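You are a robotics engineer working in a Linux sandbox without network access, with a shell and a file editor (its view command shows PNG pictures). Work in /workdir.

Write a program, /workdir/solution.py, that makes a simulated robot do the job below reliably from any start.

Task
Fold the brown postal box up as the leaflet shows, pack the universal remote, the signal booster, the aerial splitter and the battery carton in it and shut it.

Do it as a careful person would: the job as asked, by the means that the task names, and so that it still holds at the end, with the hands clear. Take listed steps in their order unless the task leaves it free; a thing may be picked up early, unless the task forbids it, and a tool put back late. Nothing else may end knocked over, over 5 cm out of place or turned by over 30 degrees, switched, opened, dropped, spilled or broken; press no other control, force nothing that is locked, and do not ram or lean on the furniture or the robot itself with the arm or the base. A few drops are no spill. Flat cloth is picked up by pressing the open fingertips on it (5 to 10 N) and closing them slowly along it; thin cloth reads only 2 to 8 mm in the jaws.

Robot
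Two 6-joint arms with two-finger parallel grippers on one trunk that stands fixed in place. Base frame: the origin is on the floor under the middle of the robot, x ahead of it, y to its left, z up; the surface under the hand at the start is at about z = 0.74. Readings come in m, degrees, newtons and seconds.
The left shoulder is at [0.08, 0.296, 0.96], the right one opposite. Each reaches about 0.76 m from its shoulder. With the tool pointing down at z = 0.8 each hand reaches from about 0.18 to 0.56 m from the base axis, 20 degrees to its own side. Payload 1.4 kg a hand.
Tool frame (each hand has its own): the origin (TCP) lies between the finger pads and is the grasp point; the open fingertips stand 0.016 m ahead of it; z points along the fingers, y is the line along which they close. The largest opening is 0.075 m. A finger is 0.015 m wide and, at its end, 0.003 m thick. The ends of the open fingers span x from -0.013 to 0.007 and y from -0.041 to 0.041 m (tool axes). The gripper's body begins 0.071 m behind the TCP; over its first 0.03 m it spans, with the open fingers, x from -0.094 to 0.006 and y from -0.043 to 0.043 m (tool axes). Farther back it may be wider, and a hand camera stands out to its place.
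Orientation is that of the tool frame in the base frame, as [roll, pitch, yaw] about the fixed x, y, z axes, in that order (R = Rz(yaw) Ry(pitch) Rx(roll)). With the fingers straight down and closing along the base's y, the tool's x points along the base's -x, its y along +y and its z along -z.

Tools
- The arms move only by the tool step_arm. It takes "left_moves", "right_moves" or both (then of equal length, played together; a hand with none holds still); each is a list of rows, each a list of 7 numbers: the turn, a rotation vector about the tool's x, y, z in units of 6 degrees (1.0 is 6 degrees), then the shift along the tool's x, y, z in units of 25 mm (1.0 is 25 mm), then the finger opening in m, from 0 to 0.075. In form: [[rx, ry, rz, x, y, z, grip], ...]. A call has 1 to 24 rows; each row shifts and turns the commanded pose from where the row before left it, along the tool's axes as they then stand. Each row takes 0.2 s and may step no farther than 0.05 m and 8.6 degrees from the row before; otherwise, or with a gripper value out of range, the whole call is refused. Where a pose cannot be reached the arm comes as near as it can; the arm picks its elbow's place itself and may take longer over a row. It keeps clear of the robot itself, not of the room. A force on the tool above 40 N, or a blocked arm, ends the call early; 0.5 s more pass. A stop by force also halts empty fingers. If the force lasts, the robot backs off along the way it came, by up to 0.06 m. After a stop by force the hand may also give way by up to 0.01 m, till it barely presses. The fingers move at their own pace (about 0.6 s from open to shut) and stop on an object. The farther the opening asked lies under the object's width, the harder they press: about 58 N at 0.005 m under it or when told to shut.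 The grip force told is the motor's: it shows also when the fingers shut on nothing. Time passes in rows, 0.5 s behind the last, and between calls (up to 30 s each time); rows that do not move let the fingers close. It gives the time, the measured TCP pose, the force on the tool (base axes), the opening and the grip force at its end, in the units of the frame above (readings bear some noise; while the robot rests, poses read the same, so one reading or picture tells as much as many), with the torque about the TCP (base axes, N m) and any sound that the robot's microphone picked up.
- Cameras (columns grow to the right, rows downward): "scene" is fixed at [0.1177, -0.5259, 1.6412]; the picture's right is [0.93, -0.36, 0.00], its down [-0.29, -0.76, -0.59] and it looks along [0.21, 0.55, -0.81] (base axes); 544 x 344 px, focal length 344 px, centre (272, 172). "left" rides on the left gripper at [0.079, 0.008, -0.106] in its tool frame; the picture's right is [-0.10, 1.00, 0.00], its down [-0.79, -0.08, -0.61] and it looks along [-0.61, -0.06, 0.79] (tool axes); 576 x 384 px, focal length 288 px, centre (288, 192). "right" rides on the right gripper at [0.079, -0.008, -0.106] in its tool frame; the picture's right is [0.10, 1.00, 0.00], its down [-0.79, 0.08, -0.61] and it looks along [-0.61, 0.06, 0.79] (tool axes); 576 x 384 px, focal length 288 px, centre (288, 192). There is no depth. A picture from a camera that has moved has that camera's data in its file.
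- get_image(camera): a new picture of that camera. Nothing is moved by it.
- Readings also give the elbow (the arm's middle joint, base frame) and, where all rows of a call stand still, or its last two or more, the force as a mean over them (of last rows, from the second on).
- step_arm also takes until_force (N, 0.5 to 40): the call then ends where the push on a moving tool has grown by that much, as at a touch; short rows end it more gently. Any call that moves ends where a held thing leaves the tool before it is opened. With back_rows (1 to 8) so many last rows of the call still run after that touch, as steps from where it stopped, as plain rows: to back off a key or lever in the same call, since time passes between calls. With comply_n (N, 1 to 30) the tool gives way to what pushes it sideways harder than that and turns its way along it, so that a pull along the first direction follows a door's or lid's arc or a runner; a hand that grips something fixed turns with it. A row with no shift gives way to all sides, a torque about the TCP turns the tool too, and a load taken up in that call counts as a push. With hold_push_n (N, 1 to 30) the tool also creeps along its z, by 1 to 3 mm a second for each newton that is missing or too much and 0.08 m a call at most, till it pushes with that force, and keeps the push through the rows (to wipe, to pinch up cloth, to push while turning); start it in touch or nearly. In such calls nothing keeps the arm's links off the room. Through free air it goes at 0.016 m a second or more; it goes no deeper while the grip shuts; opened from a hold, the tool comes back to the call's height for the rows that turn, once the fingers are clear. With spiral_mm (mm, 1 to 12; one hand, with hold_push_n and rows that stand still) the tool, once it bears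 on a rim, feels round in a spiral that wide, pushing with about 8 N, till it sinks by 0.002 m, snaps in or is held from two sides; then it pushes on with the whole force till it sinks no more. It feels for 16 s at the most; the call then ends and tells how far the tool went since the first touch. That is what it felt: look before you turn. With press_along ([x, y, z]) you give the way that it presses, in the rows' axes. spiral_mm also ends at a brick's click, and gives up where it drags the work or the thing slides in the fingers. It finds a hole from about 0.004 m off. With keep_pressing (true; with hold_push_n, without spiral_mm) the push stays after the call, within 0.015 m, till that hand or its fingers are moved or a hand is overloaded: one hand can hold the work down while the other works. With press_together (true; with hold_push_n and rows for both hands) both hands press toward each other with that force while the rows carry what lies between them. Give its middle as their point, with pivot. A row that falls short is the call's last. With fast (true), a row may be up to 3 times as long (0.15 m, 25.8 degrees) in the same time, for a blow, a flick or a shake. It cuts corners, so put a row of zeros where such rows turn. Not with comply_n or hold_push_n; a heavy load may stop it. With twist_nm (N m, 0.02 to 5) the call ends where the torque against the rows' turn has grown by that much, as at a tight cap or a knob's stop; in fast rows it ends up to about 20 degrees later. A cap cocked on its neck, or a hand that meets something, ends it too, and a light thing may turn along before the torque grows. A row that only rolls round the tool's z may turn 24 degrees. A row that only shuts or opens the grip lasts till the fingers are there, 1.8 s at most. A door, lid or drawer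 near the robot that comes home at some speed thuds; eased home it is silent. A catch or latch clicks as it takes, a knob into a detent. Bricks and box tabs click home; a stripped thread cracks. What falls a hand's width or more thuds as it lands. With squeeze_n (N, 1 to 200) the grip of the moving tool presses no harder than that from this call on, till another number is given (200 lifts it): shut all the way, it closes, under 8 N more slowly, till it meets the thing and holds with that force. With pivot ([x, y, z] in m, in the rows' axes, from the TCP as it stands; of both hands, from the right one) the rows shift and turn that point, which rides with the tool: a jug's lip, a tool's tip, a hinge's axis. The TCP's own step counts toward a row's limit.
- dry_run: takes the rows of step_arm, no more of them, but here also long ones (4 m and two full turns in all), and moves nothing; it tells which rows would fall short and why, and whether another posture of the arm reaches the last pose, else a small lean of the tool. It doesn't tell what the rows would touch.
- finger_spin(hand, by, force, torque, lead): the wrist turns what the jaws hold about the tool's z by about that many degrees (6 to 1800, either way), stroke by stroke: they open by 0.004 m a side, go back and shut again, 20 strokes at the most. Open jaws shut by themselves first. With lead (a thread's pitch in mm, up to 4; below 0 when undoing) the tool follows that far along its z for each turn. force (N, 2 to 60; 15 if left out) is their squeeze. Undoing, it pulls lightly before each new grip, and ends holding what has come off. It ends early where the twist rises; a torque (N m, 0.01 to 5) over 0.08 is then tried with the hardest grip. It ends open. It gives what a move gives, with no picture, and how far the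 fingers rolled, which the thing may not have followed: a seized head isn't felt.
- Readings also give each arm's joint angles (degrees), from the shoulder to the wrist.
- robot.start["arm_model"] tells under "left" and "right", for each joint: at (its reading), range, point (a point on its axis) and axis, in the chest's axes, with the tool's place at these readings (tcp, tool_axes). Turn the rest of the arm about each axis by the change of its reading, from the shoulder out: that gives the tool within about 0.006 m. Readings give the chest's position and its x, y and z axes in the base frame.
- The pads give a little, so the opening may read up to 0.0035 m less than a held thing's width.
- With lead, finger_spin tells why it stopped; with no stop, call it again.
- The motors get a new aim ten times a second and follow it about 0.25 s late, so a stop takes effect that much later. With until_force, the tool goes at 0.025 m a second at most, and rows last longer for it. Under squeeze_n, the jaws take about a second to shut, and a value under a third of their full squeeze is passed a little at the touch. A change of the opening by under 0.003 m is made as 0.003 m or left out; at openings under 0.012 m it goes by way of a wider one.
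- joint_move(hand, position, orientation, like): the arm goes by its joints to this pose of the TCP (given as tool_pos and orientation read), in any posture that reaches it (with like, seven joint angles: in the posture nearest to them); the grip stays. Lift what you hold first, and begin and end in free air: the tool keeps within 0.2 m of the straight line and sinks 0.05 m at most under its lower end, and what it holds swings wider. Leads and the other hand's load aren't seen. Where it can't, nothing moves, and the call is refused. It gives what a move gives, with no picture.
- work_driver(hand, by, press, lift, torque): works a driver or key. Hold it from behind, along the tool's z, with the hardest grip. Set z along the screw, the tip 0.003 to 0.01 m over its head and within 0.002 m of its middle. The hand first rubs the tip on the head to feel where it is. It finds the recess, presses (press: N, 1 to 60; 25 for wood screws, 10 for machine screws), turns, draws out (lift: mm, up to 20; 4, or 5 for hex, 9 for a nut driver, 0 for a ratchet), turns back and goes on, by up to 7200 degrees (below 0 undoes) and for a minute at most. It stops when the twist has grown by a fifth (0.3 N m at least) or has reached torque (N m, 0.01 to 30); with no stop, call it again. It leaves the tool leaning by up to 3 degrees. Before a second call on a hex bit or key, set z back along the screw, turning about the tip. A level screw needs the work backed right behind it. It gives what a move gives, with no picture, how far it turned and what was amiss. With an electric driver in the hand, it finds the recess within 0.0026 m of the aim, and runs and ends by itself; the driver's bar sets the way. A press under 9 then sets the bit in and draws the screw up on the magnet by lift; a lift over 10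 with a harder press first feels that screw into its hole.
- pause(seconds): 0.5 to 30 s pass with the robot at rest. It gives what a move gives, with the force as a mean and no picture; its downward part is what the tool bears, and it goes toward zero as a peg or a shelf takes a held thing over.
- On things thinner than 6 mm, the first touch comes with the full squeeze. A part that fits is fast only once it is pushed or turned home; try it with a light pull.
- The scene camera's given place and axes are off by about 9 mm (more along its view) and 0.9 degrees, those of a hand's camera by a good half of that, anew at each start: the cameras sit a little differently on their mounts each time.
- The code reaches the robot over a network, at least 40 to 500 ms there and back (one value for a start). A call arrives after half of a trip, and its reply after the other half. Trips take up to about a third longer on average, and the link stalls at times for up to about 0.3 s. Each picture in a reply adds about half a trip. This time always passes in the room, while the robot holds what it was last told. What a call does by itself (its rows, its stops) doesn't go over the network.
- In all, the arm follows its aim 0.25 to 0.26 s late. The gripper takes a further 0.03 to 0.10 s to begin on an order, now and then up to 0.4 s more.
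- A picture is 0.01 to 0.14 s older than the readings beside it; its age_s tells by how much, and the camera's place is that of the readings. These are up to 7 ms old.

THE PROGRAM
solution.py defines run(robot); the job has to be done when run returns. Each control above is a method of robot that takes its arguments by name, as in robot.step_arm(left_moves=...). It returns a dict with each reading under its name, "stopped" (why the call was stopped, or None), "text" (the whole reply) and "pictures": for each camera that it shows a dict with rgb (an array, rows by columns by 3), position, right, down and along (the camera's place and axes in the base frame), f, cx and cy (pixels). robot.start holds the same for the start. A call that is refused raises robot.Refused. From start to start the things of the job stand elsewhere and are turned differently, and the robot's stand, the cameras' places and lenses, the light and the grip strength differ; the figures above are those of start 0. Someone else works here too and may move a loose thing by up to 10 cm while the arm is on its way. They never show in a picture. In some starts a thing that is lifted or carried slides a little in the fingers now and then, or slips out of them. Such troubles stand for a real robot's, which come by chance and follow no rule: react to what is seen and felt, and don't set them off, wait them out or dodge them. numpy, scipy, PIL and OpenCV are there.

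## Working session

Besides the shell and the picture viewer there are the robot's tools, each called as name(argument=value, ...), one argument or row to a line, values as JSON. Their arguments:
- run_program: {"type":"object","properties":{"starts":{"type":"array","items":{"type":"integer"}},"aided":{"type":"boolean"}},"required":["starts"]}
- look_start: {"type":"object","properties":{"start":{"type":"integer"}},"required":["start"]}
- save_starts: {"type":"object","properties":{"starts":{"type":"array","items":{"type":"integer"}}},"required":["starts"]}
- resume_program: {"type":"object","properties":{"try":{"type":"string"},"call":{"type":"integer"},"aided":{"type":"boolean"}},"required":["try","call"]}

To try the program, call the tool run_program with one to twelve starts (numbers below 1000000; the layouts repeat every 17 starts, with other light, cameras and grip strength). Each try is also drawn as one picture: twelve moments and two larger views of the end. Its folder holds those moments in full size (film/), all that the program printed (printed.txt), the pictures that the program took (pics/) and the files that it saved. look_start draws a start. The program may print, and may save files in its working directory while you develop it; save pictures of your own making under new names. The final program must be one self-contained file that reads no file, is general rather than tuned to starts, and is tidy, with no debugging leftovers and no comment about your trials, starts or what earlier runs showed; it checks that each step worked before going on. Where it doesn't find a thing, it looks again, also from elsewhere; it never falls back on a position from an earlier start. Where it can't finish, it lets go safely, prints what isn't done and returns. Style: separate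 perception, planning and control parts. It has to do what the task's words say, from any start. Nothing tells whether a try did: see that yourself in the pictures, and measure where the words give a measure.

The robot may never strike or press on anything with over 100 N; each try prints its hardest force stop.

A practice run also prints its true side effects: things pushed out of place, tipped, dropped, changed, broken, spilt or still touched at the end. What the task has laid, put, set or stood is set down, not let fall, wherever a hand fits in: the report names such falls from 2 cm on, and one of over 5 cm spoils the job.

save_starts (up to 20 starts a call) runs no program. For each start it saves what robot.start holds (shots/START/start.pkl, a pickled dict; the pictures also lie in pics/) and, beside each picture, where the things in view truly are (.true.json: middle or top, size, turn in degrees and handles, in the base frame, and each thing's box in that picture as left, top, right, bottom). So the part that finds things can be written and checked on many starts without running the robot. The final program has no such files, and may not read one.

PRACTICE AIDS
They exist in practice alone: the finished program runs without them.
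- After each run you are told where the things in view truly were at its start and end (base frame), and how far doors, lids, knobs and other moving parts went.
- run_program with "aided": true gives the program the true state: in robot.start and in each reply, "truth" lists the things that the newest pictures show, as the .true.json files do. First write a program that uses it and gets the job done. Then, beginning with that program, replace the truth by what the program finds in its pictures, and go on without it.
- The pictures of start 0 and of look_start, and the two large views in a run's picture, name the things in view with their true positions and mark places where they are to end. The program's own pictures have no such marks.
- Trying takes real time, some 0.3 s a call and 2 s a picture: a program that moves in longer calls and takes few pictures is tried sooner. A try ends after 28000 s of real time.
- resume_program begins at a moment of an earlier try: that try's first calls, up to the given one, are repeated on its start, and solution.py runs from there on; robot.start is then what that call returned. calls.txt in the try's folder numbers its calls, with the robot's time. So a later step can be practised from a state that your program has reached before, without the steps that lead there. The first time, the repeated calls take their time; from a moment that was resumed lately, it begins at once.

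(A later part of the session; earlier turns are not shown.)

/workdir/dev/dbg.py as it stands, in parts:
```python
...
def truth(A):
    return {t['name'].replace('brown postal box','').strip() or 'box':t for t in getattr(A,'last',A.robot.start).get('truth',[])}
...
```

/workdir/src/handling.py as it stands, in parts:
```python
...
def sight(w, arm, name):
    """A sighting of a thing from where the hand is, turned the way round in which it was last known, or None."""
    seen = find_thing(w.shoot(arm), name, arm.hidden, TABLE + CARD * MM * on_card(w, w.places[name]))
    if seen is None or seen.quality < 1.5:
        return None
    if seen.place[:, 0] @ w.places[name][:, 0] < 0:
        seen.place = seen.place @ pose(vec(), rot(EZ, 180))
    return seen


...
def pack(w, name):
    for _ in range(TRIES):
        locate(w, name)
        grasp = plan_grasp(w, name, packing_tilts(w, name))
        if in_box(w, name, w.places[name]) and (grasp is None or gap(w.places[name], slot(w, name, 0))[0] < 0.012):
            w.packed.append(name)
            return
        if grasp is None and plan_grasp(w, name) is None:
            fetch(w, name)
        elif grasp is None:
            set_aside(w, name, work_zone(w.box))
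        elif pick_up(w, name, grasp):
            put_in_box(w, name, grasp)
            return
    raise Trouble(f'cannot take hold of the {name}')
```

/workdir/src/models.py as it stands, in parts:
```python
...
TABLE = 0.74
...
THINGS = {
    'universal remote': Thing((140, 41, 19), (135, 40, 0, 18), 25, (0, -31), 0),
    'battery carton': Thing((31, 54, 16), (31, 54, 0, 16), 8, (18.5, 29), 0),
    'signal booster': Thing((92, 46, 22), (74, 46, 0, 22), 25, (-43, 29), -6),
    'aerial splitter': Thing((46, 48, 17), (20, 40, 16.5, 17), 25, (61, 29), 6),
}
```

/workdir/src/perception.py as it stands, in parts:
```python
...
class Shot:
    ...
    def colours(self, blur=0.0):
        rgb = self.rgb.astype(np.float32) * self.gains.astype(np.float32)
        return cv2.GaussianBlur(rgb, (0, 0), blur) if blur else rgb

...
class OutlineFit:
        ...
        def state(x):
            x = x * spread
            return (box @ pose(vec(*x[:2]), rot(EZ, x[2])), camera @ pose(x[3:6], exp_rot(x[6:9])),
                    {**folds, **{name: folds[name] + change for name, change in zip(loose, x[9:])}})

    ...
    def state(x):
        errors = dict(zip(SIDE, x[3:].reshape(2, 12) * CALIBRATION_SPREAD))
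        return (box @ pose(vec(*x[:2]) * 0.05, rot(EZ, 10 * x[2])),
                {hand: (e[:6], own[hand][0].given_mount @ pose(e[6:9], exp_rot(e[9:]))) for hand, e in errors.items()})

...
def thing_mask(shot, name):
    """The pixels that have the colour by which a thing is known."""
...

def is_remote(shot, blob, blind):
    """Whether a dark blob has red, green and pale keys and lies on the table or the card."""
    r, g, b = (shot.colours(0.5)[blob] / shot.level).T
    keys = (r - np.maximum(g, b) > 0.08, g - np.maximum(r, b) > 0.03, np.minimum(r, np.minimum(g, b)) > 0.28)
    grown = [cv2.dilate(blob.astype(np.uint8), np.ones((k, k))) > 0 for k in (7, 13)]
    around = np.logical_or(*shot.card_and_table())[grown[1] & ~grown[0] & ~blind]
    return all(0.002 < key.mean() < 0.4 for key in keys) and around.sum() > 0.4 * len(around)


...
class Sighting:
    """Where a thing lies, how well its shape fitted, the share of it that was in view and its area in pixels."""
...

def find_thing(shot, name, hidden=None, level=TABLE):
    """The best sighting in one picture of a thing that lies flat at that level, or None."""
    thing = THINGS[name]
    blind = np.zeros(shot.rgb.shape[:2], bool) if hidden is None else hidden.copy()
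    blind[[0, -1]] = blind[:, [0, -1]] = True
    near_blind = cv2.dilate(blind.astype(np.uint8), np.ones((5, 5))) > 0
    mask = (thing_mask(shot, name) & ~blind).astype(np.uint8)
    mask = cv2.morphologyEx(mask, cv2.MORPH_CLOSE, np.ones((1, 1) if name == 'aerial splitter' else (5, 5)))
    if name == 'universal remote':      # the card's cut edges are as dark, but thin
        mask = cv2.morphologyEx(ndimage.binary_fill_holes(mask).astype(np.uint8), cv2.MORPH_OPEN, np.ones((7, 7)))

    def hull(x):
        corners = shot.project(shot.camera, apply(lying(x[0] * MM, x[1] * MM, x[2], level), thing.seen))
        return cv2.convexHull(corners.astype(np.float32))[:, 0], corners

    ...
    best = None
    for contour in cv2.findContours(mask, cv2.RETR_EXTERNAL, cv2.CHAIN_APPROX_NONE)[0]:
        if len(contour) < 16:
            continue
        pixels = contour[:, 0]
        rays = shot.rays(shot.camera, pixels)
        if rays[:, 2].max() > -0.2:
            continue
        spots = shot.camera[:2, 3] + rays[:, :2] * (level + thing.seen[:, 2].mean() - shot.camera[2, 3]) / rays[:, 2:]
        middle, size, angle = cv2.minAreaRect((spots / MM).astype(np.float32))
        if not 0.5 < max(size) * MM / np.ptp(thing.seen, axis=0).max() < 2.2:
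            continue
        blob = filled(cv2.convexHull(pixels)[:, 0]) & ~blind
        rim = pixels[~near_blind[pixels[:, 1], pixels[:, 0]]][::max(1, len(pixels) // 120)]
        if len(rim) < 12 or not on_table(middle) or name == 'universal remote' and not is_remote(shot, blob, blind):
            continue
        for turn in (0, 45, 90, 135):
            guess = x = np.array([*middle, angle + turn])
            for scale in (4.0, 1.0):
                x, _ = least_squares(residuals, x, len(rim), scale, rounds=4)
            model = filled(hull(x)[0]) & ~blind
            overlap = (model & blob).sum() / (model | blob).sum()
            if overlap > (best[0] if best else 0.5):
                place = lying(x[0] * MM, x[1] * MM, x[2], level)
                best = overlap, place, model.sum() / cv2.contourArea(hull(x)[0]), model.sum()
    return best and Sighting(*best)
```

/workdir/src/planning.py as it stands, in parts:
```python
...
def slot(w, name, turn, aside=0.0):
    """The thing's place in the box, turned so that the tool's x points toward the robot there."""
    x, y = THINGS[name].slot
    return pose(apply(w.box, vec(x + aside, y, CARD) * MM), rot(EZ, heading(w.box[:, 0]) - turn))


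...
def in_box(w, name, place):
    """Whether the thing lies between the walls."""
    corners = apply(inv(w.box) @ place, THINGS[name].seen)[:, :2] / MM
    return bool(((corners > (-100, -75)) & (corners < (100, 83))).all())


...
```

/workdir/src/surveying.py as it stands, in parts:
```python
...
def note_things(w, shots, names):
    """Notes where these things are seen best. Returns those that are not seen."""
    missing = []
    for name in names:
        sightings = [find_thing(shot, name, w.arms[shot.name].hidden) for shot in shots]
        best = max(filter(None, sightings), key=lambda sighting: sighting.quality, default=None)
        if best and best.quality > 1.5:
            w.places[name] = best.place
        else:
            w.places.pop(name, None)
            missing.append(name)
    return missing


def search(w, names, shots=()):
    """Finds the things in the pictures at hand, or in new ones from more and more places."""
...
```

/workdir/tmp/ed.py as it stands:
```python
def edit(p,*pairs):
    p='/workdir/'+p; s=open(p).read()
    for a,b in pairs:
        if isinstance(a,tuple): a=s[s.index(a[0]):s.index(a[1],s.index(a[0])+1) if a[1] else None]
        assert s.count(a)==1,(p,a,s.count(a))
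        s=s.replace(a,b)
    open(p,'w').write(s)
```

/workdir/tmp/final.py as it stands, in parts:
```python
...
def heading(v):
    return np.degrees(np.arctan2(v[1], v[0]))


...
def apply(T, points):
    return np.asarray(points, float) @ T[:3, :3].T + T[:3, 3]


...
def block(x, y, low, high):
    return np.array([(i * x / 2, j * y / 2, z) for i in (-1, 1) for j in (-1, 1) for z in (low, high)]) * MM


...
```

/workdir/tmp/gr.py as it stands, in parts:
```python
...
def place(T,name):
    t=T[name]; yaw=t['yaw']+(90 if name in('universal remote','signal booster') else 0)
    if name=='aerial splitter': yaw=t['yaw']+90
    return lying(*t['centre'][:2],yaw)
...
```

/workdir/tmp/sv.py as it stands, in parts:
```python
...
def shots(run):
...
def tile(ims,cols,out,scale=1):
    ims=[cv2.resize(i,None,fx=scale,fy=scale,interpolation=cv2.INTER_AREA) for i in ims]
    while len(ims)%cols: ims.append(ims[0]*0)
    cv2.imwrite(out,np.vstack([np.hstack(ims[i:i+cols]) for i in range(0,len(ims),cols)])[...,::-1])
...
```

```bash
cd /workdir; cat tmp/sv.py; grep -a "SIGHT\|LOCATED aerial" runs/069_start58/log.txt | tail -12 | cut -c1-150; sed -n 8,57p src/perception.py; grep -a -B6 "TROUBLE folding the lid's far" runs/069_start57/log.txt | grep -a LOOK | cut -c1-260
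```

```text
import sys; sys.path.insert(0,'/workdir/src')
from job import *
import os
if os.path.exists("/workdir/tmp/v.png"): os.remove("/workdir/tmp/v.png")
import pickle
np.set_printoptions(precision=1,suppress=True,linewidth=200)
def shots(run):
    S={s.n:s for s in pickle.load(open(f'/workdir/runs/{run}/shots.pkl','rb'))}
    for s in S.values():
        if s.rgb.ndim==1: s.rgb=cv2.imdecode(s.rgb,1)[...,::-1].copy()
    try: W=state(run,max(pickle.load(open(f'/workdir/runs/{run}/states.pkl','rb'))))
    except Exception: W=None
    for s in S.values():
        if not hasattr(s,'hidden') and s.name in SIDE: s.hidden=filled_in(W.arms[s.name].hidden)
    return S
def state(run,k):
    return pickle.loads(pickle.load(open(f'/workdir/runs/{run}/states.pkl','rb'))[k][1])
def tile(ims,cols,out,scale=1):
    ims=[cv2.resize(i,None,fx=scale,fy=scale,interpolation=cv2.INTER_AREA) for i in ims]
    while len(ims)%cols: ims.append(ims[0]*0)
    cv2.imwrite(out,np.vstack([np.hstack(ims[i:i+cols]) for i in range(0,len(ims),cols)])[...,::-1])
if __name__=='__main__':
    ims=[]
    for a in sys.argv[3:]:
        run,ns=a.split(':'); S=shots(run)
        for n in ns.split(','):
            im=S[int(n)].rgb.copy(); cv2.putText(im,f'{run[4:]} {n}',(5,18),0,.6,(255,255,0),2); ims.append(im)
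    tile(ims,int(sys.argv[1]),'/workdir/tmp/v.png',float(sys.argv[2]))
  [474] SIGHT r signal booster q54.3 ov0.93 sh1.00 moved [0.1 1.5] err [-3.8 -0.3]
  [477] SIGHT r signal booster q83.4 ov0.97 sh1.00 moved [-1.3 -1.3] err [-5.1 -1.6]
  [488] SIGHT r signal booster q59.5 ov0.95 sh1.00 moved [-0.9  2.1] err [-3.9 -3.8]
  [491] SIGHT r signal booster q82.5 ov0.94 sh1.00 moved [-0.1  0.6] err [-4.  -3.2]
  [502] SIGHT r signal booster q63.2 ov0.91 sh1.00 moved [1.4 2.8] err [-1.3  2.6]
  [505] SIGHT r aerial splitter q23.8 ov0.91 sh1.00 moved [-1.4 -2.6] err [ 0.3 -2.1]
LOCATED aerial splitter in box frame [-96.9 445.5   8. ] {'yaw': 26.0, 'tilt': 0, 'foot_top_z': [0.74, 0.757]}
  [508] SIGHT r aerial splitter q31.3 ov0.92 sh1.00 moved [-0.7 -1.7] err [-0.3 -3.8]
  [529] SIGHT r aerial splitter none
LOCATED aerial splitter in box frame [-60.3 398.3   8. ] {'yaw': 3.0, 'tilt': 180, 'foot_top_z': [0.74, 0.757]}
LOCATED aerial splitter in box frame [-61.5 397.3   8. ] {'yaw': 3.0, 'tilt': 180, 'foot_top_z': [0.74, 0.757]}
LOCATED aerial splitter in box frame [-61.3 397.5   8. ] {'yaw': 3.0, 'tilt': 180, 'foot_top_z': [0.74, 0.757]}
class Shot:
    """A picture with its camera's data and, from a hand's camera, the joint angles at which it was taken."""

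    def __init__(self, name, picture, given_mount=None):
        self.name, self.rgb = name, picture['rgb']
        self.f, self.centre = picture['f'], np.array([picture['cx'], picture['cy']]) - 0.5
        U, _, V = np.linalg.svd(np.c_[picture['right'], picture['down'], picture['along']])
        self.camera = pose(picture['position'], U @ V)
        self.gains, self.hidden = np.ones(3), np.zeros(self.rgb.shape[:2], bool)
        if given_mount is not None:
            self.joints, self.given_mount = inverse(name, self.camera @ inv(given_mount)), given_mount

    def project(self, camera, points):
        d = apply(inv(camera), points)
        return d[..., :2] / np.maximum(d[..., 2:], 1e-3) * self.f + self.centre

    def rays(self, camera, pixels):
        d = (np.asarray(pixels, float) - self.centre) / self.f
        return np.concatenate([d, np.ones(d.shape[:-1] + (1,))], -1) @ camera[:3, :3].T

    def colours(self, blur=0.0):
        rgb = self.rgb.astype(np.float32) * self.gains.astype(np.float32)
        return cv2.GaussianBlur(rgb, (0, 0), blur) if blur else rgb

    def chroma(self):
        """Red against blue, green against both, and brightness."""
        rgb = self.colours(0.7)
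        total = rgb.sum(2)
        return (rgb[..., 0] - rgb[..., 2]) / (total + 10), (3 * rgb[..., 1] - total) / (total + 10), total

    def card_and_table(self):
        warm, green, total = self.chroma()
        plain = (np.abs(green) < 0.08) & (total > 70)
        return plain & (warm > 0.09) & (warm < 0.3), plain & (warm < -0.06) & (warm > -0.27)

    @property
    def level(self):
        """How bright the card and the table are."""
        surroundings = np.logical_or(*self.card_and_table())
        return np.median(self.colours()[surroundings].sum(1)) if surroundings.any() else 300

    @cached_property
    def card_and_background(self):
        """What is surely card, and what lies behind it: the table, or anything pale that is not brown."""
        (card, table), (warm, _, total) = self.card_and_table(), self.chroma()
        card &= warm > 0.115
        pale = (warm < 0.075) & (total > (0.55 * np.median(total[card]) if card.any() else 200))
        return card, table | pale & ~self.hidden


  [342] LOOK r sup 94 ag 73 shift [0.2 0.3 0.7] dbox [0. 0.] boxerr [ 2.  -1.7] 0.1 | true bear+=87 wing+=101 bear-=88 wing-=97 side+=90 side-=90 inner=85 rim=94 | off {}
  [376] LOOK r sup 77 ag 73 shift [0. 0. 0.] dbox [0. 0.] boxerr [-1.5  0.2] -0.6 | true bear+=87 wing+=101 bear-=88 wing-=101 side+=90 side-=90 inner=85 rim=94 | off {'wing-': 95, 'rim': 89}
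  [410] LOOK r sup 96 ag 60 shift [0. 0. 0.] dbox [0. 0.] boxerr [-2.2  0.1] 0.1 | true bear+=87 wing+=101 bear-=88 wing-=82 side+=90 side-=90 inner=85 rim=94 | off {'wing-': 95, 'rim': 88}
```

```bash
cd /workdir; cat tmp/ov.py; sed -n 154,289p src/perception.py; python tmp/sv.py 2 1 069_start58:508,529 069_start57:342,410
```

```text
from relook import *
def overlay(s,f=None):
    f=f or refit(s); im=cv2.resize(s.rgb,None,fx=2,fy=2)
    panel,flat,u,n=silhouette(s,inv(f.box)@f.camera,f.folds); off,found=find_steps(s,u,n,3)
    card,behind=s.card_and_background
    inner,outer=(np.moveaxis(u+k*n,-1,0)[::-1] for k in(-2.5,5))
    a1=ndimage.map_coordinates(behind,inner,order=0); a2=ndimage.map_coordinates(card,outer,order=0)
    for p,ok,x,y in zip(u,found,a1,a2):
        cv2.circle(im,tuple(np.round(p*2+.5).astype(int)),3,(255,0,0) if x else (255,0,255) if y else (0,255,0) if ok else (255,255,0),-1)
    cv2.putText(im,f'{s.n} s{f.support} a{f.against}',(5,36),0,1.2,(255,255,0),2)
    return im
if __name__=='__main__':
    ims=[]
    for a in sys.argv[3:]:
        run,ns=a.split(':'); S=shots(run); ims+=[overlay(S[int(n)]) for n in ns.split(',')]
    tile(ims,int(sys.argv[1]),'/workdir/tmp/v.png',float(sys.argv[2])/2)
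def outline_samples():
    rows = []
    for k, (_, _, _, outline) in enumerate(PANELS.values()):
        for a, b in zip(outline, np.roll(outline, -1, 0)):
            length, t = np.linalg.norm(b - a), unit(b - a)
            if length > 0.012:
                rows += [[k, *(a + s * t), t[1], -t[0]] for s in np.linspace(0.003, length - 0.003, int(length / 0.004))]
    rows = np.array(rows)
    return rows[:, 0].astype(int), rows[:, 1:3], rows[:, 3:]


EDGE_PANEL, EDGE_POINT, EDGE_NORMAL = outline_samples()


def meets_card(poses, origin, directions, length=np.inf):
    """Which of the rays meet any panel within that length."""
    met = np.zeros(len(directions), bool)
    for name, T in poses.items():
        o, d = apply(inv(T), origin), directions @ T[:3, :3]
        for z in (0, CARD * MM):
            t = (z - o[2]) / np.where(np.abs(d[:, 2]) < 1e-9, 1e-9, d[:, 2])
            met |= (t > 0) & (t < length) & within(PANELS[name][3], o[:2] + t[:, None] * d[:, :2])
    return met


def placed(poses, panel, points):
    T = np.array(list(poses.values()))[panel]
    return np.einsum('nij,nj->ni', T[:, :3, :3], points) + T[:, :3, 3]


def edges_in_view(shot, camera, poses, chosen=True):
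    """Points of the panels' edges that are in the picture, a few pixels apart: panel, flat place, pixel and normal."""
    T = np.array(list(poses.values()))[EDGE_PANEL]
    eye = np.einsum('nji,nj->ni', T[:, :3, :3], camera[:3, 3] - T[:, :3, 3])
    faces_eye = ((eye[:, :2] - EDGE_POINT) * EDGE_NORMAL).sum(1) > 0
    flat = np.c_[EDGE_POINT, np.where(faces_eye == (eye[:, 2] > 0), 0, CARD * MM)]
    outward = np.c_[EDGE_NORMAL, np.zeros(len(flat))]
    u, along, out = (shot.project(camera, placed(poses, EDGE_PANEL, flat + 1e-4 * step))
                     for step in (0, np.cross(EZ, outward), outward))
    n = (along - u)[:, ::-1] * [1, -1] / np.maximum(np.linalg.norm(along - u, axis=1), 1e-9)[:, None]
    n *= np.sign((n * (out - u)).sum(1))[:, None]
    ahead = apply(inv(camera), placed(poses, EDGE_PANEL, flat))[:, 2] > 0.04
    keep = np.nonzero(chosen & ahead & (u > 3).all(1) & (u < np.array(shot.rgb.shape[1::-1]) - 4).all(1))[0]
    keep = keep[np.unique(np.c_[EDGE_PANEL[keep], u[keep] // 4], axis=0, return_index=True)[1]]
    return EDGE_PANEL[keep], flat[keep], u[keep], n[keep]


def silhouette(shot, camera, folds):
    """Those points of the edges that stand out against the box's surroundings."""
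    poses = panel_poses(folds)
    panel, flat, u, n = edges_in_view(shot, camera, poses)
    free = ~np.any([meets_card(poses, camera[:3, 3], shot.rays(camera, u + k * n)) for k in (1.5, 5)], 0)
    return panel[free], flat[free], u[free], n[free]


def find_fold(shot, camera, folds, name, angles):
    """The angle at which a panel's cut edges meet the most steps in brightness, also in front of other card."""
    light = np.log(shot.colours(0.7).sum(2) + 20)
    known = np.logical_or(*shot.card_and_background)
    parent, crease, axis, _ = PANELS[name]
    cut = (EDGE_PANEL == list(PANELS).index(name)) & (np.abs((EDGE_POINT - crease[:2]) @ np.cross(axis, EZ)[:2]) > 0.012)
    scores = []
    for angle in angles:
        poses = panel_poses({**folds, name: angle})
        panel, flat, u, n = edges_in_view(shot, camera, poses, cut)
        seen = ~meets_card(poses, camera[:3, 3], placed(poses, panel, flat) - camera[:3, 3], 0.96)
        at = np.moveaxis(u[seen, None] + n[seen, None] * np.arange(-4, 5)[None, :, None], -1, 0)[::-1]
        profile = ndimage.map_coordinates(light, at, order=1, mode='nearest')
        steps = np.abs(profile[:, 2:] - profile[:, :-2]).max(1, initial=0)
        scores.append(((np.minimum(steps, 0.3) - 0.1) * ndimage.map_coordinates(known, at[..., -1], order=0)).sum())
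    return float(angles[np.argmax(scores)])


def find_steps(shot, u, n, reach):
    """Along each normal, the step from the card to the background: its offset, and whether there is one."""
    s = np.arange(-reach - 3, reach + 3.01, 0.5)
    at = np.moveaxis(u[:, None] + n[:, None] * s[None, :, None], -1, 0)[::-1]
    rgb = shot.colours()
    warm = ndimage.map_coordinates(rgb[..., 0] - rgb[..., 2], at, order=1)
    hue = warm / (ndimage.map_coordinates(rgb.sum(2), at, order=1) + 40)
    behind = ndimage.map_coordinates(shot.card_and_background[1], at, order=0) | (hue < -0.06)
    step = (warm[:, 4:-8] - warm[:, 8:-4]) * ((hue[:, :-12] > np.maximum(0.07, hue[:, 12:] + 0.08)) & behind[:, 12:])
    i, best = np.arange(len(u)), step.argmax(1)
    found = (step[i, best] > 10) & (best > 0) & (best < step.shape[1] - 1)
    k = np.clip(best, 1, step.shape[1] - 2)
    bend = np.minimum(step[i, k - 1] - 2 * step[i, k] + step[i, k + 1], -1e-3)
    return s[6:-6][k] + 0.5 * np.clip(0.5 * (step[i, k - 1] - step[i, k + 1]) / bend, -1, 1), found


class OutlineFit:
    """Refines the box frame, the camera's pose and the fold angles on the card's outline in one picture.

    slide and play tell how far (m, degrees) the box and the camera may be off, doubts how far each fold may be.
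    """

    def __init__(self, shot, camera, box, folds, doubts, slide, play, reaches):
        loose = [name for name in doubts if doubts[name] > 0]
        spread = np.r_[slide[0], slide[0], slide[1], np.repeat(play, 3), [doubts[name] for name in loose]]

        def state(x):
            x = x * spread
            return (box @ pose(vec(*x[:2]), rot(EZ, x[2])), camera @ pose(x[3:6], exp_rot(x[6:9])),
                    {**folds, **{name: folds[name] + change for name, change in zip(loose, x[9:])}})

        def view(x):
            frame, eye, bent = state(x)
            return inv(frame) @ eye, bent

        def residuals(x):
            eye, bent = view(x)
            return np.r_[((shot.project(eye, placed(panel_poses(bent), panel, flat)) - seen) * n).sum(1) / 1.5, x]

        x = np.zeros(len(spread))
        for reach in reaches:
            panel, flat, u, normals = silhouette(shot, *view(x))
            offset, found = find_steps(shot, u, normals, reach)
            panel, flat, n, seen = panel[found], flat[found], normals[found], (u + normals * offset[:, None])[found]
            x, covariance = least_squares(residuals, x, len(n), reach / 5)
        self.box, self.camera, self.folds = state(x)
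        covariance = covariance * np.outer(spread, spread)
        self.camera_covariance = covariance[3:9, 3:9]
        self.doubts = {**doubts, **dict(zip(loose, np.sqrt(np.diag(covariance)[9:])))}
        self.support = int((np.abs(residuals(x)[:len(n)]) < 0.8).sum())
        card, behind = shot.card_and_background
        inner, outer = (np.moveaxis(u + k * normals, -1, 0)[::-1] for k in (-2.5, 5))
        self.against = int((ndimage.map_coordinates(behind, inner, order=0) | ndimage.map_coordinates(card, outer, order=0)).sum())
        self.merit = self.support - self.against - x @ x / 2


# ---- Calibration -----------------------------------------------------------------------------------------------------

FINGER_ENDS = np.array([(0.007, -0.0385, 0.0135), (0.007, 0.0385, 0.0135)])
CALIBRATION_SPREAD = np.array([1, 1, 1, 2.5, 2.5, 2.5, 0.005, 0.005, 0.008, 0.5, 0.5, 0.5])
ARM_PLAY = np.diag(np.repeat([0.0006, 0.2], 3) ** 2)
```

View /workdir/tmp/v.png

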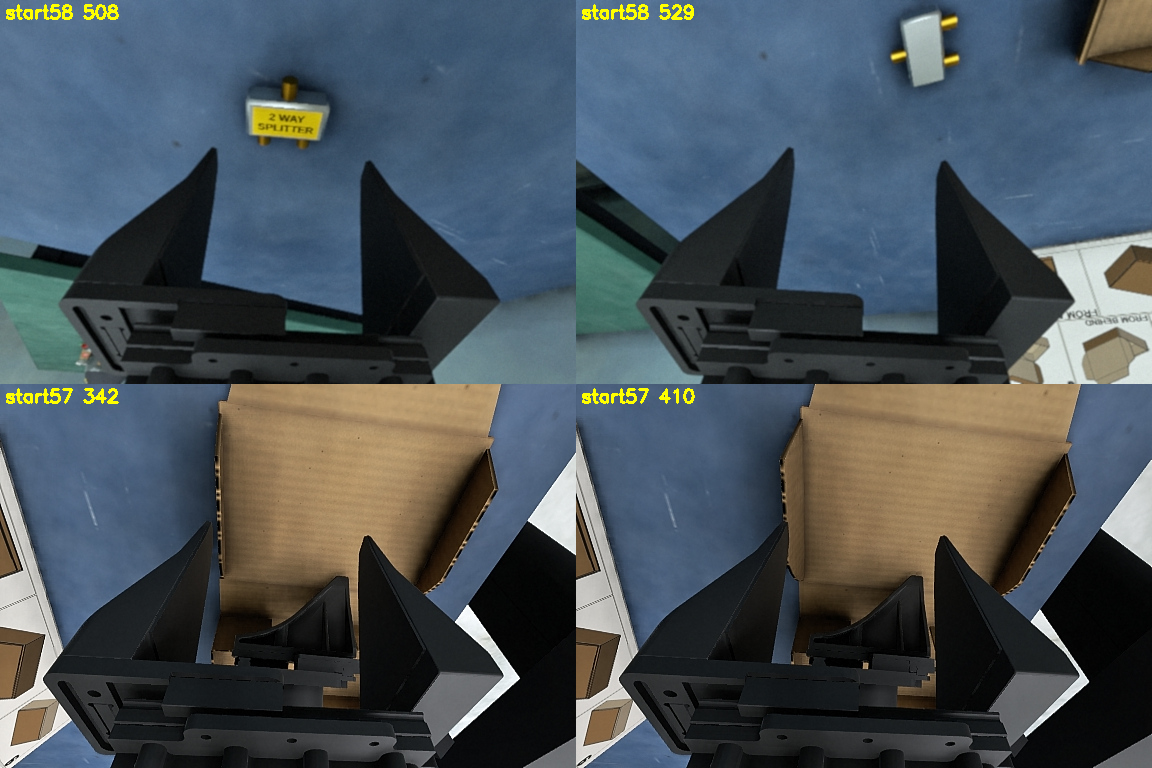

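```bash
cd /workdir/tmp; cat relook.py | head -30; python ov.py 2 1.2 069_start57:342,410
```

```text
"""re-fit all saved looks with the current perception; compare with truth"""
from sv import *
import control,sys
def refit(s):
    box,folds,doubts=s.ctx; a,k=s.args
    guesses=a[0] if a else k.get('guesses',({},)); slide=a[1] if len(a)>1 else k.get('slide',(0.003,1.0))
    reaches=(36,28,20,10,5,3) if slide[0]>.005 else (20,10,5,3)
    cam=getattr(s,'cam0',s.camera)
    return max((OutlineFit(s,cam,box,{**folds,**g},doubts,slide,(0.0015,0.4),reaches) for g in guesses),key=lambda f:f.merit)
def looks(run): return [s for s in shots(run).values() if hasattr(s,'ctx')]
if __name__=='__main__':
    res={}
    if 'old' in sys.argv[1]: Shot.card_and_background=property(Shot.card_and_table)
    for run in sys.argv[2:]:
        for s in looks(run):
            f=refit(s); res[run,s.n]=(f.support,f.against,f.box,f.folds,s.tf,f.camera)
    pickle.dump(res,open(sys.argv[1],'wb'))
```

View /workdir/tmp/v.png

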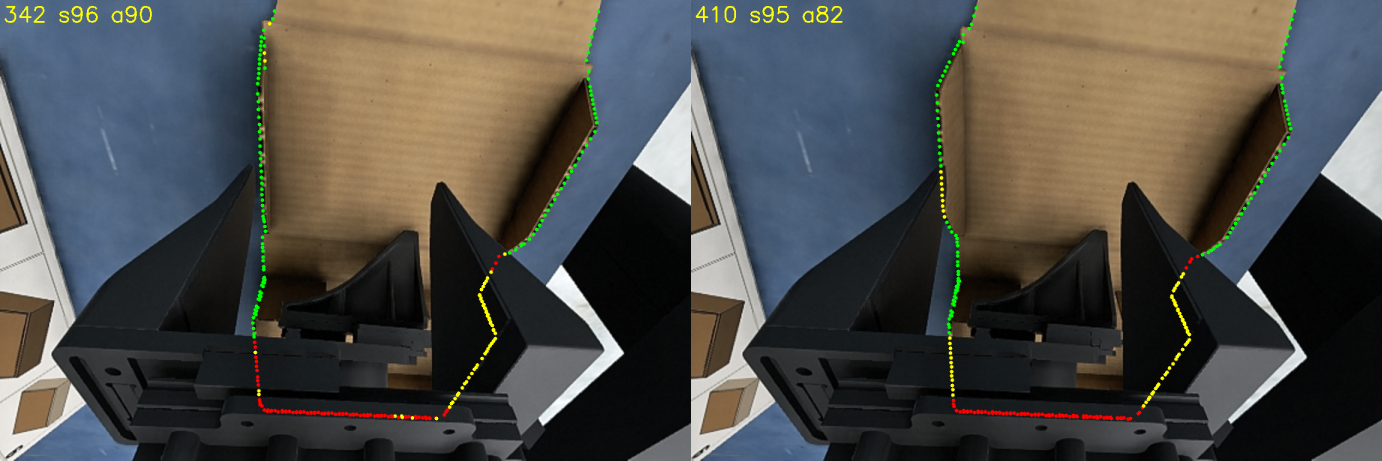

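```bash
cd /workdir/tmp; sed -n 341,352p ../src/perception.py; cat > h.py <<'EOF'
from sv import *
ims=[]
for run in ['069_start57','069_start62','068_start48','068_start52','068_start55','067_start44']:
    S=shots(run); W=state(run,3)
    s=[s for s in S.values() if s.name=='right'][12]; im=s.rgb.copy()
    im[W.arms['right'].hidden]=im[W.arms['right'].hidden]//2+np.array([100,0,0],np.uint8); ims.append(im)
tile(ims,3,'v.png',.7)
EOF
python h.py
```

```text
def find_gripper(shots):
    """The pixels that the open gripper covers: those that are dark in all of a hand's pictures."""
    brightest = cv2.GaussianBlur(np.max([shot.rgb.max(2) for shot in shots], 0), (0, 0), 1.0)
    dark = brightest < 0.62 * np.median(brightest[:120])
    _, labels = cv2.connectedComponents(dark.astype(np.uint8))
    covered = (dark & np.isin(labels, labels[-1])).astype(np.uint8)
    return cv2.dilate(cv2.morphologyEx(covered, cv2.MORPH_CLOSE, np.ones((11, 11))), np.ones((7, 7))) > 0


def filled_in(mask):
    hull = cv2.convexHull(cv2.findNonZero(mask.astype(np.uint8)))
    return cv2.fillConvexPoly(np.zeros(mask.shape, np.uint8), hull, 1) > 0
```

View /workdir/tmp/v.png

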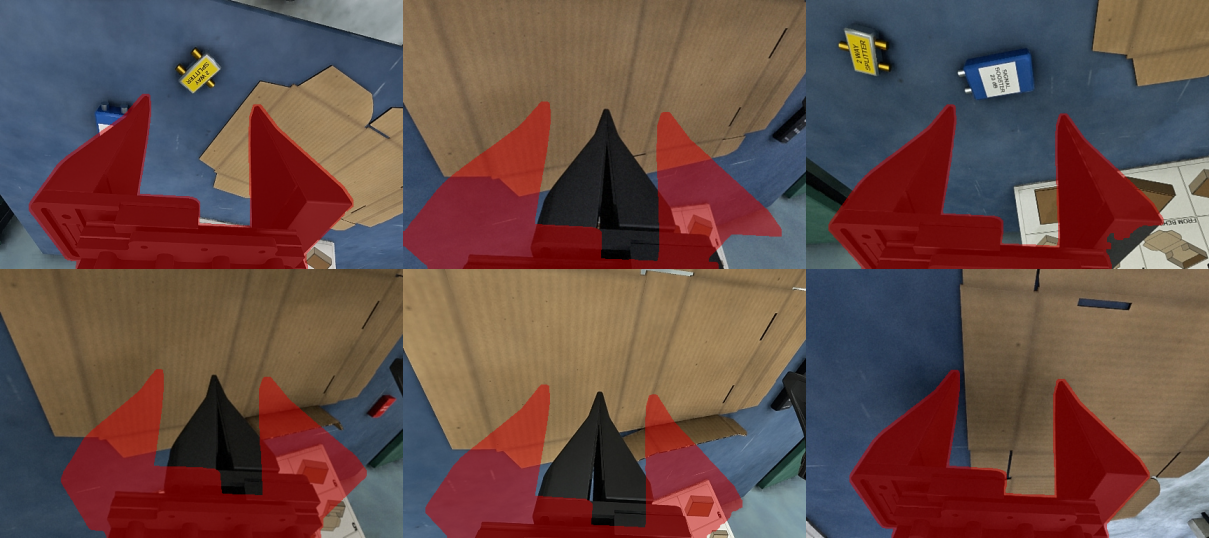

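```bash
cd /workdir/tmp; cat > e.py <<'EOF'
import sys; sys.path.insert(0,'tmp')
from ed import edit
edit('src/perception.py',
('''        self.against = int((ndimage.map_coordinates(behind, inner, order=0) | ndimage.map_coordinates(card, outer, order=0)).sum())
''','''        self.against = int((ndimage.map_coordinates(behind & ~shot.hidden, inner, order=0)
                            | ndimage.map_coordinates(card, outer, order=0)).sum())
'''))
EOF
python e.py; cd ..; python - <<'EOF'
import glob,re
for f in sorted(glob.glob('runs/06[789]_start*/log.txt')):
    for l in open(f,errors='ignore'):
        m=re.search(r'\[(\d+)\] LOOK (.) sup (\d+) ag (\d+)',l)
        if m and int(m.group(4))>max(12,.35*int(m.group(3))): print(f.split('/')[1],m.group(1),m.group(3),m.group(4),end=' | ')
EOF
```

```text
067_start34 436 97 57 | 068_start49 181 82 31 | 068_start50 321 6 69 | 068_start51 534 66 34 | 068_start54 55 23 135 | 068_start54 61 12 175 | 068_start56 71 34 102 | 068_start56 77 32 145 | 069_start57 312 128 64 | 069_start57 318 125 72 | 069_start57 342 94 73 | 069_start57 376 77 73 | 069_start57 410 96 60 | 069_start57 444 121 65 | 069_start61 577 0 103 | 069_start62 211 34 18 | 069_start62 222 37 22 | 069_start62 520 1 184 | 
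```

```bash
cd /workdir/tmp; python ov.py 3 .72 067_start34:436 068_start49:181 068_start51:534 068_start54:55 068_start56:71 069_start57:312 069_start61:577 069_start62:222,520
```

```text
(no output)
```

View /workdir/tmp/v.png

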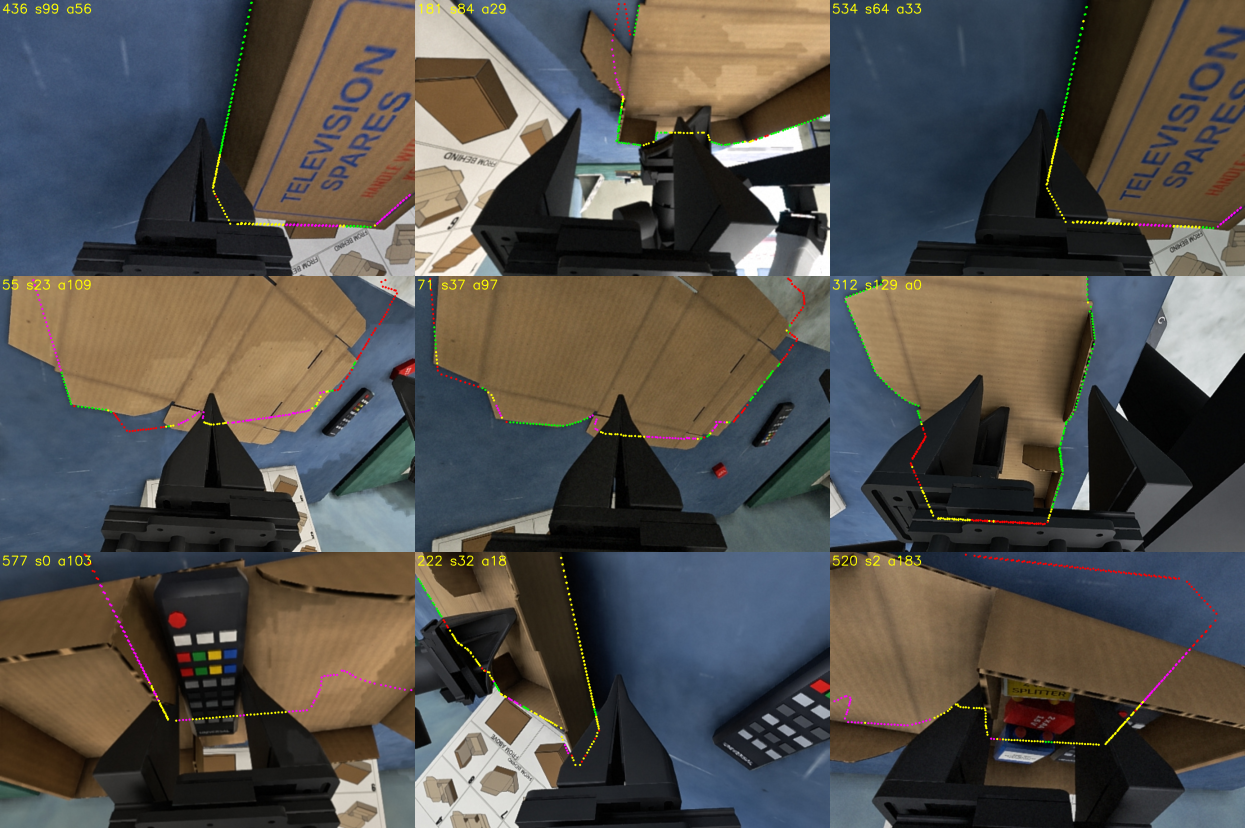

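```bash
cd /workdir; sed -n 108,153p src/perception.py; sed -n 62,99p src/planning.py; cat tmp/ev.py; python - <<'EOF'
import sys; sys.path.insert(0,'tmp')
from sv import *
S=shots('069_start58'); print([n for n in S if n>520])
s=S[529]; c=s.colours(.5)
for p in ((347,45),(340,20),(350,75),(375,22),(322,57),(376,60),(300,100)): print(p,c[p[1],p[0]],s.level)
EOF
```

```text
def fit_line(points):
    """The nearly straight ahead facing line x = a + b y that most points lie on: a, b and those points."""
    slopes = np.linspace(-0.45, 0.45, 61)
    rests = points[:, 0] - slopes[:, None] * points[:, 1]
    near = np.abs(rests[:, :, None] - rests[:, None, :]) < 0.006
    k, i = np.unravel_index(near.sum(2).argmax(), rests.shape)
    b, a = np.polyfit(points[near[k, i], 1], points[near[k, i], 0], 1)
    return a, b, points[near[k, i]]


def find_table(shots):
    """How far ahead the table's near edge runs (None if unseen), and the cells of the map that lie well on its top."""
    card, table = np.moveaxis(table_map(shots) > 0.5, -1, 0)
    solid = cv2.morphologyEx((card | table).astype(np.uint8), cv2.MORPH_OPEN, np.ones((25, 9)))
    first = solid.argmax(0)
    columns = [j for j in range(len(first)) if abs(MAP[0, j, 1]) < 0.55 and table[first[j] + 3, j]]
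    if len(columns) < 30:
        return None, None
    edge = fit_line(MAP[first[columns], columns])[0]
    top = cv2.erode(cv2.morphologyEx(solid, cv2.MORPH_CLOSE, np.ones((35, 35))), np.ones((13, 13))) > 0
    return edge, top & (MAP[..., 0] > edge + 0.02)


def find_leaflet(shots, edge):
    """The two ends of the line on which the leaflet stands, or None."""
    votes = 0
    for shot in shots:
        (card, table), (warm, green, total) = shot.card_and_table(), shot.chroma()
        if table.any():
            white = (np.abs(warm - 0.03) < 0.07) & (np.abs(green) < 0.06) & (total > 1.2 * np.median(total[table]))
            votes = votes + from_above(shot, 1.0 * white - table, MAP, TABLE)
    white = cv2.morphologyEx(((votes > 0.5) & (MAP[..., 0] > edge + 0.2)).astype(np.uint8), cv2.MORPH_OPEN, np.ones((3, 3)))
    count, labels, stats, _ = cv2.connectedComponentsWithStats(white)
    if count < 2 or stats[1:, cv2.CC_STAT_AREA].max() < 1000:
        return None
    sheet = labels == 1 + stats[1:, cv2.CC_STAT_AREA].argmax()
    columns = np.nonzero(sheet.any(0))[0]
    a, b, foot = fit_line(MAP[sheet.argmax(0)[columns], columns])
    run = max(np.split(foot[:, 1], 1 + np.nonzero(np.diff(foot[:, 1]) > 0.025)[0]), key=len)
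    return np.array([[a + b * y, y] for y in (run[0], run[-1])])


# ---- The outline of the box, flat or folded --------------------------------------------------------------------------

        local = apply(inv(self.frame), points)
        return np.linalg.norm(np.maximum(0, np.maximum(self.low - local, local - self.high)), axis=-1).min()


def clearance(solids, points):
    return min((solid.distance(points) for solid in solids), default=1.0)


def thing_solid(name, place):
    size = THINGS[name].size
    return Solid(place, size * [-0.5, -0.5, 0], size * [0.5, 0.5, 1])


def card_solids(box, folds):
    return [Solid(box @ T, [*PANELS[name][3].min(0), 0], [*PANELS[name][3].max(0), CARD * MM])
            for name, T in panel_poses(folds).items()]


def leaflet_solids(foot):
    """The leaflet, which leans back from its foot, and the room behind it."""
    if foot is None:
        return []
    along = vec(*(foot[1] - foot[0]))
    frame = pose([*foot[0], TABLE], rot(EZ, heading(along) - 90) @ rot(EY, 30))
    return [Solid(frame, (0, -0.015, 0), (0.25, np.linalg.norm(along) + 0.015, 0.34))]


def work_zone(box):
    """Where the card lies and the hands come low while the box is folded."""
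    return [Solid(box, vec(-x, low) * MM, vec(x, high, 30) * MM)
            for x, low, high in ((155, -140, 280), (100, -190, 326), (30, -235, 345))]


def swept_zone(frames):
    """Where the card passes as it slides through these frames, and the work zone at the last one."""
    way = [blend(a, b, t) for a, b in zip(frames, frames[1:]) for t in np.linspace(0, 1, 7)[1:]]
    return [solid for frame in way for solid in card_solids(frame, FLAT)] + work_zone(frames[-1])

# ev.py thing [stride]: detection statistics on set.pkl
from sv import *
from multiprocessing import Pool
name=[n for n in THINGS if sys.argv[1] in n][0]; stride=int(sys.argv[2]) if len(sys.argv)>2 else 1
D=pickle.load(open('set.pkl','rb'))
def load(i):
    import copy
    s=copy.copy(D[i]); s.rgb=cv2.imdecode(s.rgb,1)[...,::-1].copy(); s.hidden=np.unpackbits(s.hid).reshape(384,576)>0; return s
def one(i):
    cv2.setNumThreads(1)
    s=load(i); t=s.tr.get(name,0)
    if t is None: return None
    share=area=0
    if t:
        P=lying(*t); c=s.project(s.camera,apply(P,THINGS[name].seen)).astype(np.float32); h=cv2.convexHull(c)[:,0]
        if apply(inv(s.camera),P[:3,3])[2]>0.03:
            m=cv2.fillConvexPoly(np.zeros((384,576),np.uint8),np.round(h).astype(np.int32),1)>0; area=(m&~s.hidden).sum(); share=min(1,area/cv2.contourArea(h))
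    r=find_thing(s,name,s.hidden,t[3] if t else TABLE)
    if r is None or r.quality<1.5: return i,share,area,0,0,0,0,0
    e=np.linalg.norm(r.place[:2,3]-t[:2])/MM if t else 999
    return i,share,area,r.quality,e,abs(wrap(heading(r.place[:,0])-t[2],90)) if t else 0,r.overlap,r.share
if __name__=='__main__':
    with Pool(2) as p: R=np.array([r for r in p.map(one,range(0,len(D),stride),20) if r])
    np.save('ev.npy',R); tag=lambda r:f'{int(r[0])}'
    for lo,hi in ((100,600),(600,1500),(1500,4000),(4000,1e9)):
        v=R[(R[:,1]>.85)&(R[:,2]>=lo)&(R[:,2]<hi)]; f=v[v[:,3]>0]
        if len(f): print(f'area {lo}+: {len(v)} found {len(f)} err med {np.median(f[:,4]):.1f} p95 {np.percentile(f[:,4],95):.1f} ang p95 {np.percentile(f[:,5],95):.1f} ov p5 {np.percentile(f[:,6],5):.2f} missed',' '.join(map(tag,v[v[:,3]==0][:14])))
    bad=R[(R[:,3]>0)&(R[:,4]>np.where(R[:,2]>4000,12,35))]
    print('wrong',len(bad),' '.join(f'{int(r[0])}:q{r[3]:.0f}e{r[4]:.0f}s{r[7]:.1f}' for r in bad[np.argsort(-bad[:,3])][:16]))
[524, 529, 533, 534, 536, 537, 539, 540, 546, 547, 549, 550, 552, 553, 561, 565, 569, 570, 572, 573, 575, 576, 582, 583, 585, 586, 588, 589, 597, 601, 605, 606, 608, 609, 611, 612, 618, 619, 621, 622, 624, 625]
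(347, 45) [171.2 173.7 178.7] 305.10773
(340, 20) [224.5 222.5 235.6] 305.10773
(350, 75) [156.3 159.9 164.2] 305.10773
(375, 22) [240.2 200.6  64.5] 305.10773
(322, 57) [225.2 187.8  62.3] 305.10773
(376, 60) [248.7 209.1  74.6] 305.10773
(300, 100) [ 74.7  94.  123.5] 305.10773
```

```bash
cd /workdir; cat > tmp/e.py <<'EOF'
import sys; sys.path.insert(0,'tmp')
from ed import edit
edit('src/perception.py',
('''        self.against = int((ndimage.map_coordinates(behind & ~shot.hidden, inner, order=0)
                            | ndimage.map_coordinates(card, outer, order=0)).sum())
''','''        eye = inv(self.box) @ self.camera
        rays = shot.rays(eye, u)
        nearby = rays[:, 0] * eye[2, 3] > (0.2 + eye[0, 3]) * rays[:, 2]      # farther off is the leaflet, with brown drawings
        self.against = int((ndimage.map_coordinates(behind & ~shot.hidden, inner, order=0)
                            | ndimage.map_coordinates(card, outer, order=0) & nearby).sum())
'''),
('''def is_remote(shot, blob, blind):''','''def bare_metal(shot):
    """The grey areas that border on brass."""
    rgb = shot.colours(0.5) + 4
    r, g, b = np.moveaxis(rgb, -1, 0)
    grey = (np.ptp(rgb, axis=2) < 0.17 * g) & (r + g + b > shot.level)
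    _, blobs = cv2.connectedComponents(cv2.morphologyEx(grey.astype(np.uint8), cv2.MORPH_OPEN, np.ones((3, 3))))
    brass = cv2.dilate(((g > 0.6 * r) & (r > g) & (g > 2.0 * b) & (r > 0.3 * shot.level)).astype(np.uint8), np.ones((9, 9))) > 0
    return (blobs > 0) & np.isin(blobs, blobs[brass])


def is_remote(shot, blob, blind):'''),
(('def find_thing(','    blind = np.zeros'),'''def find_thing(shot, name, hidden, level=TABLE):
    """The best sighting in one picture of a thing that lies flat at that level, or None."""
    seen = find_shape(shot, name, thing_mask(shot, name), THINGS[name].seen, hidden, level)
    if seen is None and name == 'aerial splitter':      # it may have fallen on its label
        seen = find_shape(shot, name, bare_metal(shot), block(26, 48, 9, 17), hidden, level)
    return seen


def find_shape(shot, name, mask, shape, hidden, level):
    """Fits a lying block to the blobs of a mask."""
'''),
('''    blind = np.zeros(shot.rgb.shape[:2], bool) if hidden is None else hidden.copy()
''','''    blind = hidden.copy()
'''),
('(thing_mask(shot, name) & ~blind)','(mask & ~blind)'),
('level), thing.seen))','level), shape))'),
('(level + thing.seen[:, 2].mean()','(level + shape[:, 2].mean()'),
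('np.ptp(thing.seen, axis=0)','np.ptp(shape, axis=0)'),
('''    return best and Sighting(*best)''','''    return Sighting(*best) if best and Sighting(*best).quality > 1.5 else None'''),
)
edit('src/handling.py',('    if seen is None or seen.quality < 1.5:\n        return None\n    if seen.place','    if seen is not None and seen.place'),
('''        if in_box(w, name, w.places[name]) and (grasp is None or gap(w.places[name], slot(w, name, 0))[0] < 0.012):
''','''        leaves_room = len(w.packed) == len(THINGS) - 1 or gap(w.places[name], slot(w, name, 0))[0] < 0.012
        if in_box(w, name, w.places[name]) and (grasp is None or leaves_room):
'''))
edit('src/surveying.py',('if best and best.quality > 1.5:','if best:'))
EOF
python tmp/e.py; cd tmp; python - <<'EOF'
from sv import *
S=shots('069_start58'); W=state('069_start58',15)
for n in S:
    if 524<n<600:
        s=S[n]; r=find_thing(s,'aerial splitter',W.arms[s.name].hidden); t=s.truth.get('aerial splitter')
        if r or t: print(n,r and (round(r.quality,1),round(r.overlap,2),r.place[:2,3]*1000,round(heading(r.place[:,0]))),t and (apply(W.gauge,t['centre'])[:2]*1000,t['yaw'],t['box']))
EOF
python ev.py split 2
```

```text
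area 100+: 131 found 109 err med 3.7 p95 12.1 ang p95 8.2 ov p5 0.65 missed 64 256 608 646 654 732 736 836 896 958 1008 1012 1014 1016
area 600+: 68 found 63 err med 3.3 p95 6.2 ang p95 2.9 ov p5 0.78 missed 72 248 1006 1010 1340
area 1500+: 15 found 15 err med 3.2 p95 4.5 ang p95 2.0 ov p5 0.88 missed 
wrong 0 Traceback (most recent call last):
  File "<stdin>", line 6, in <module>
KeyError: 'box'
```

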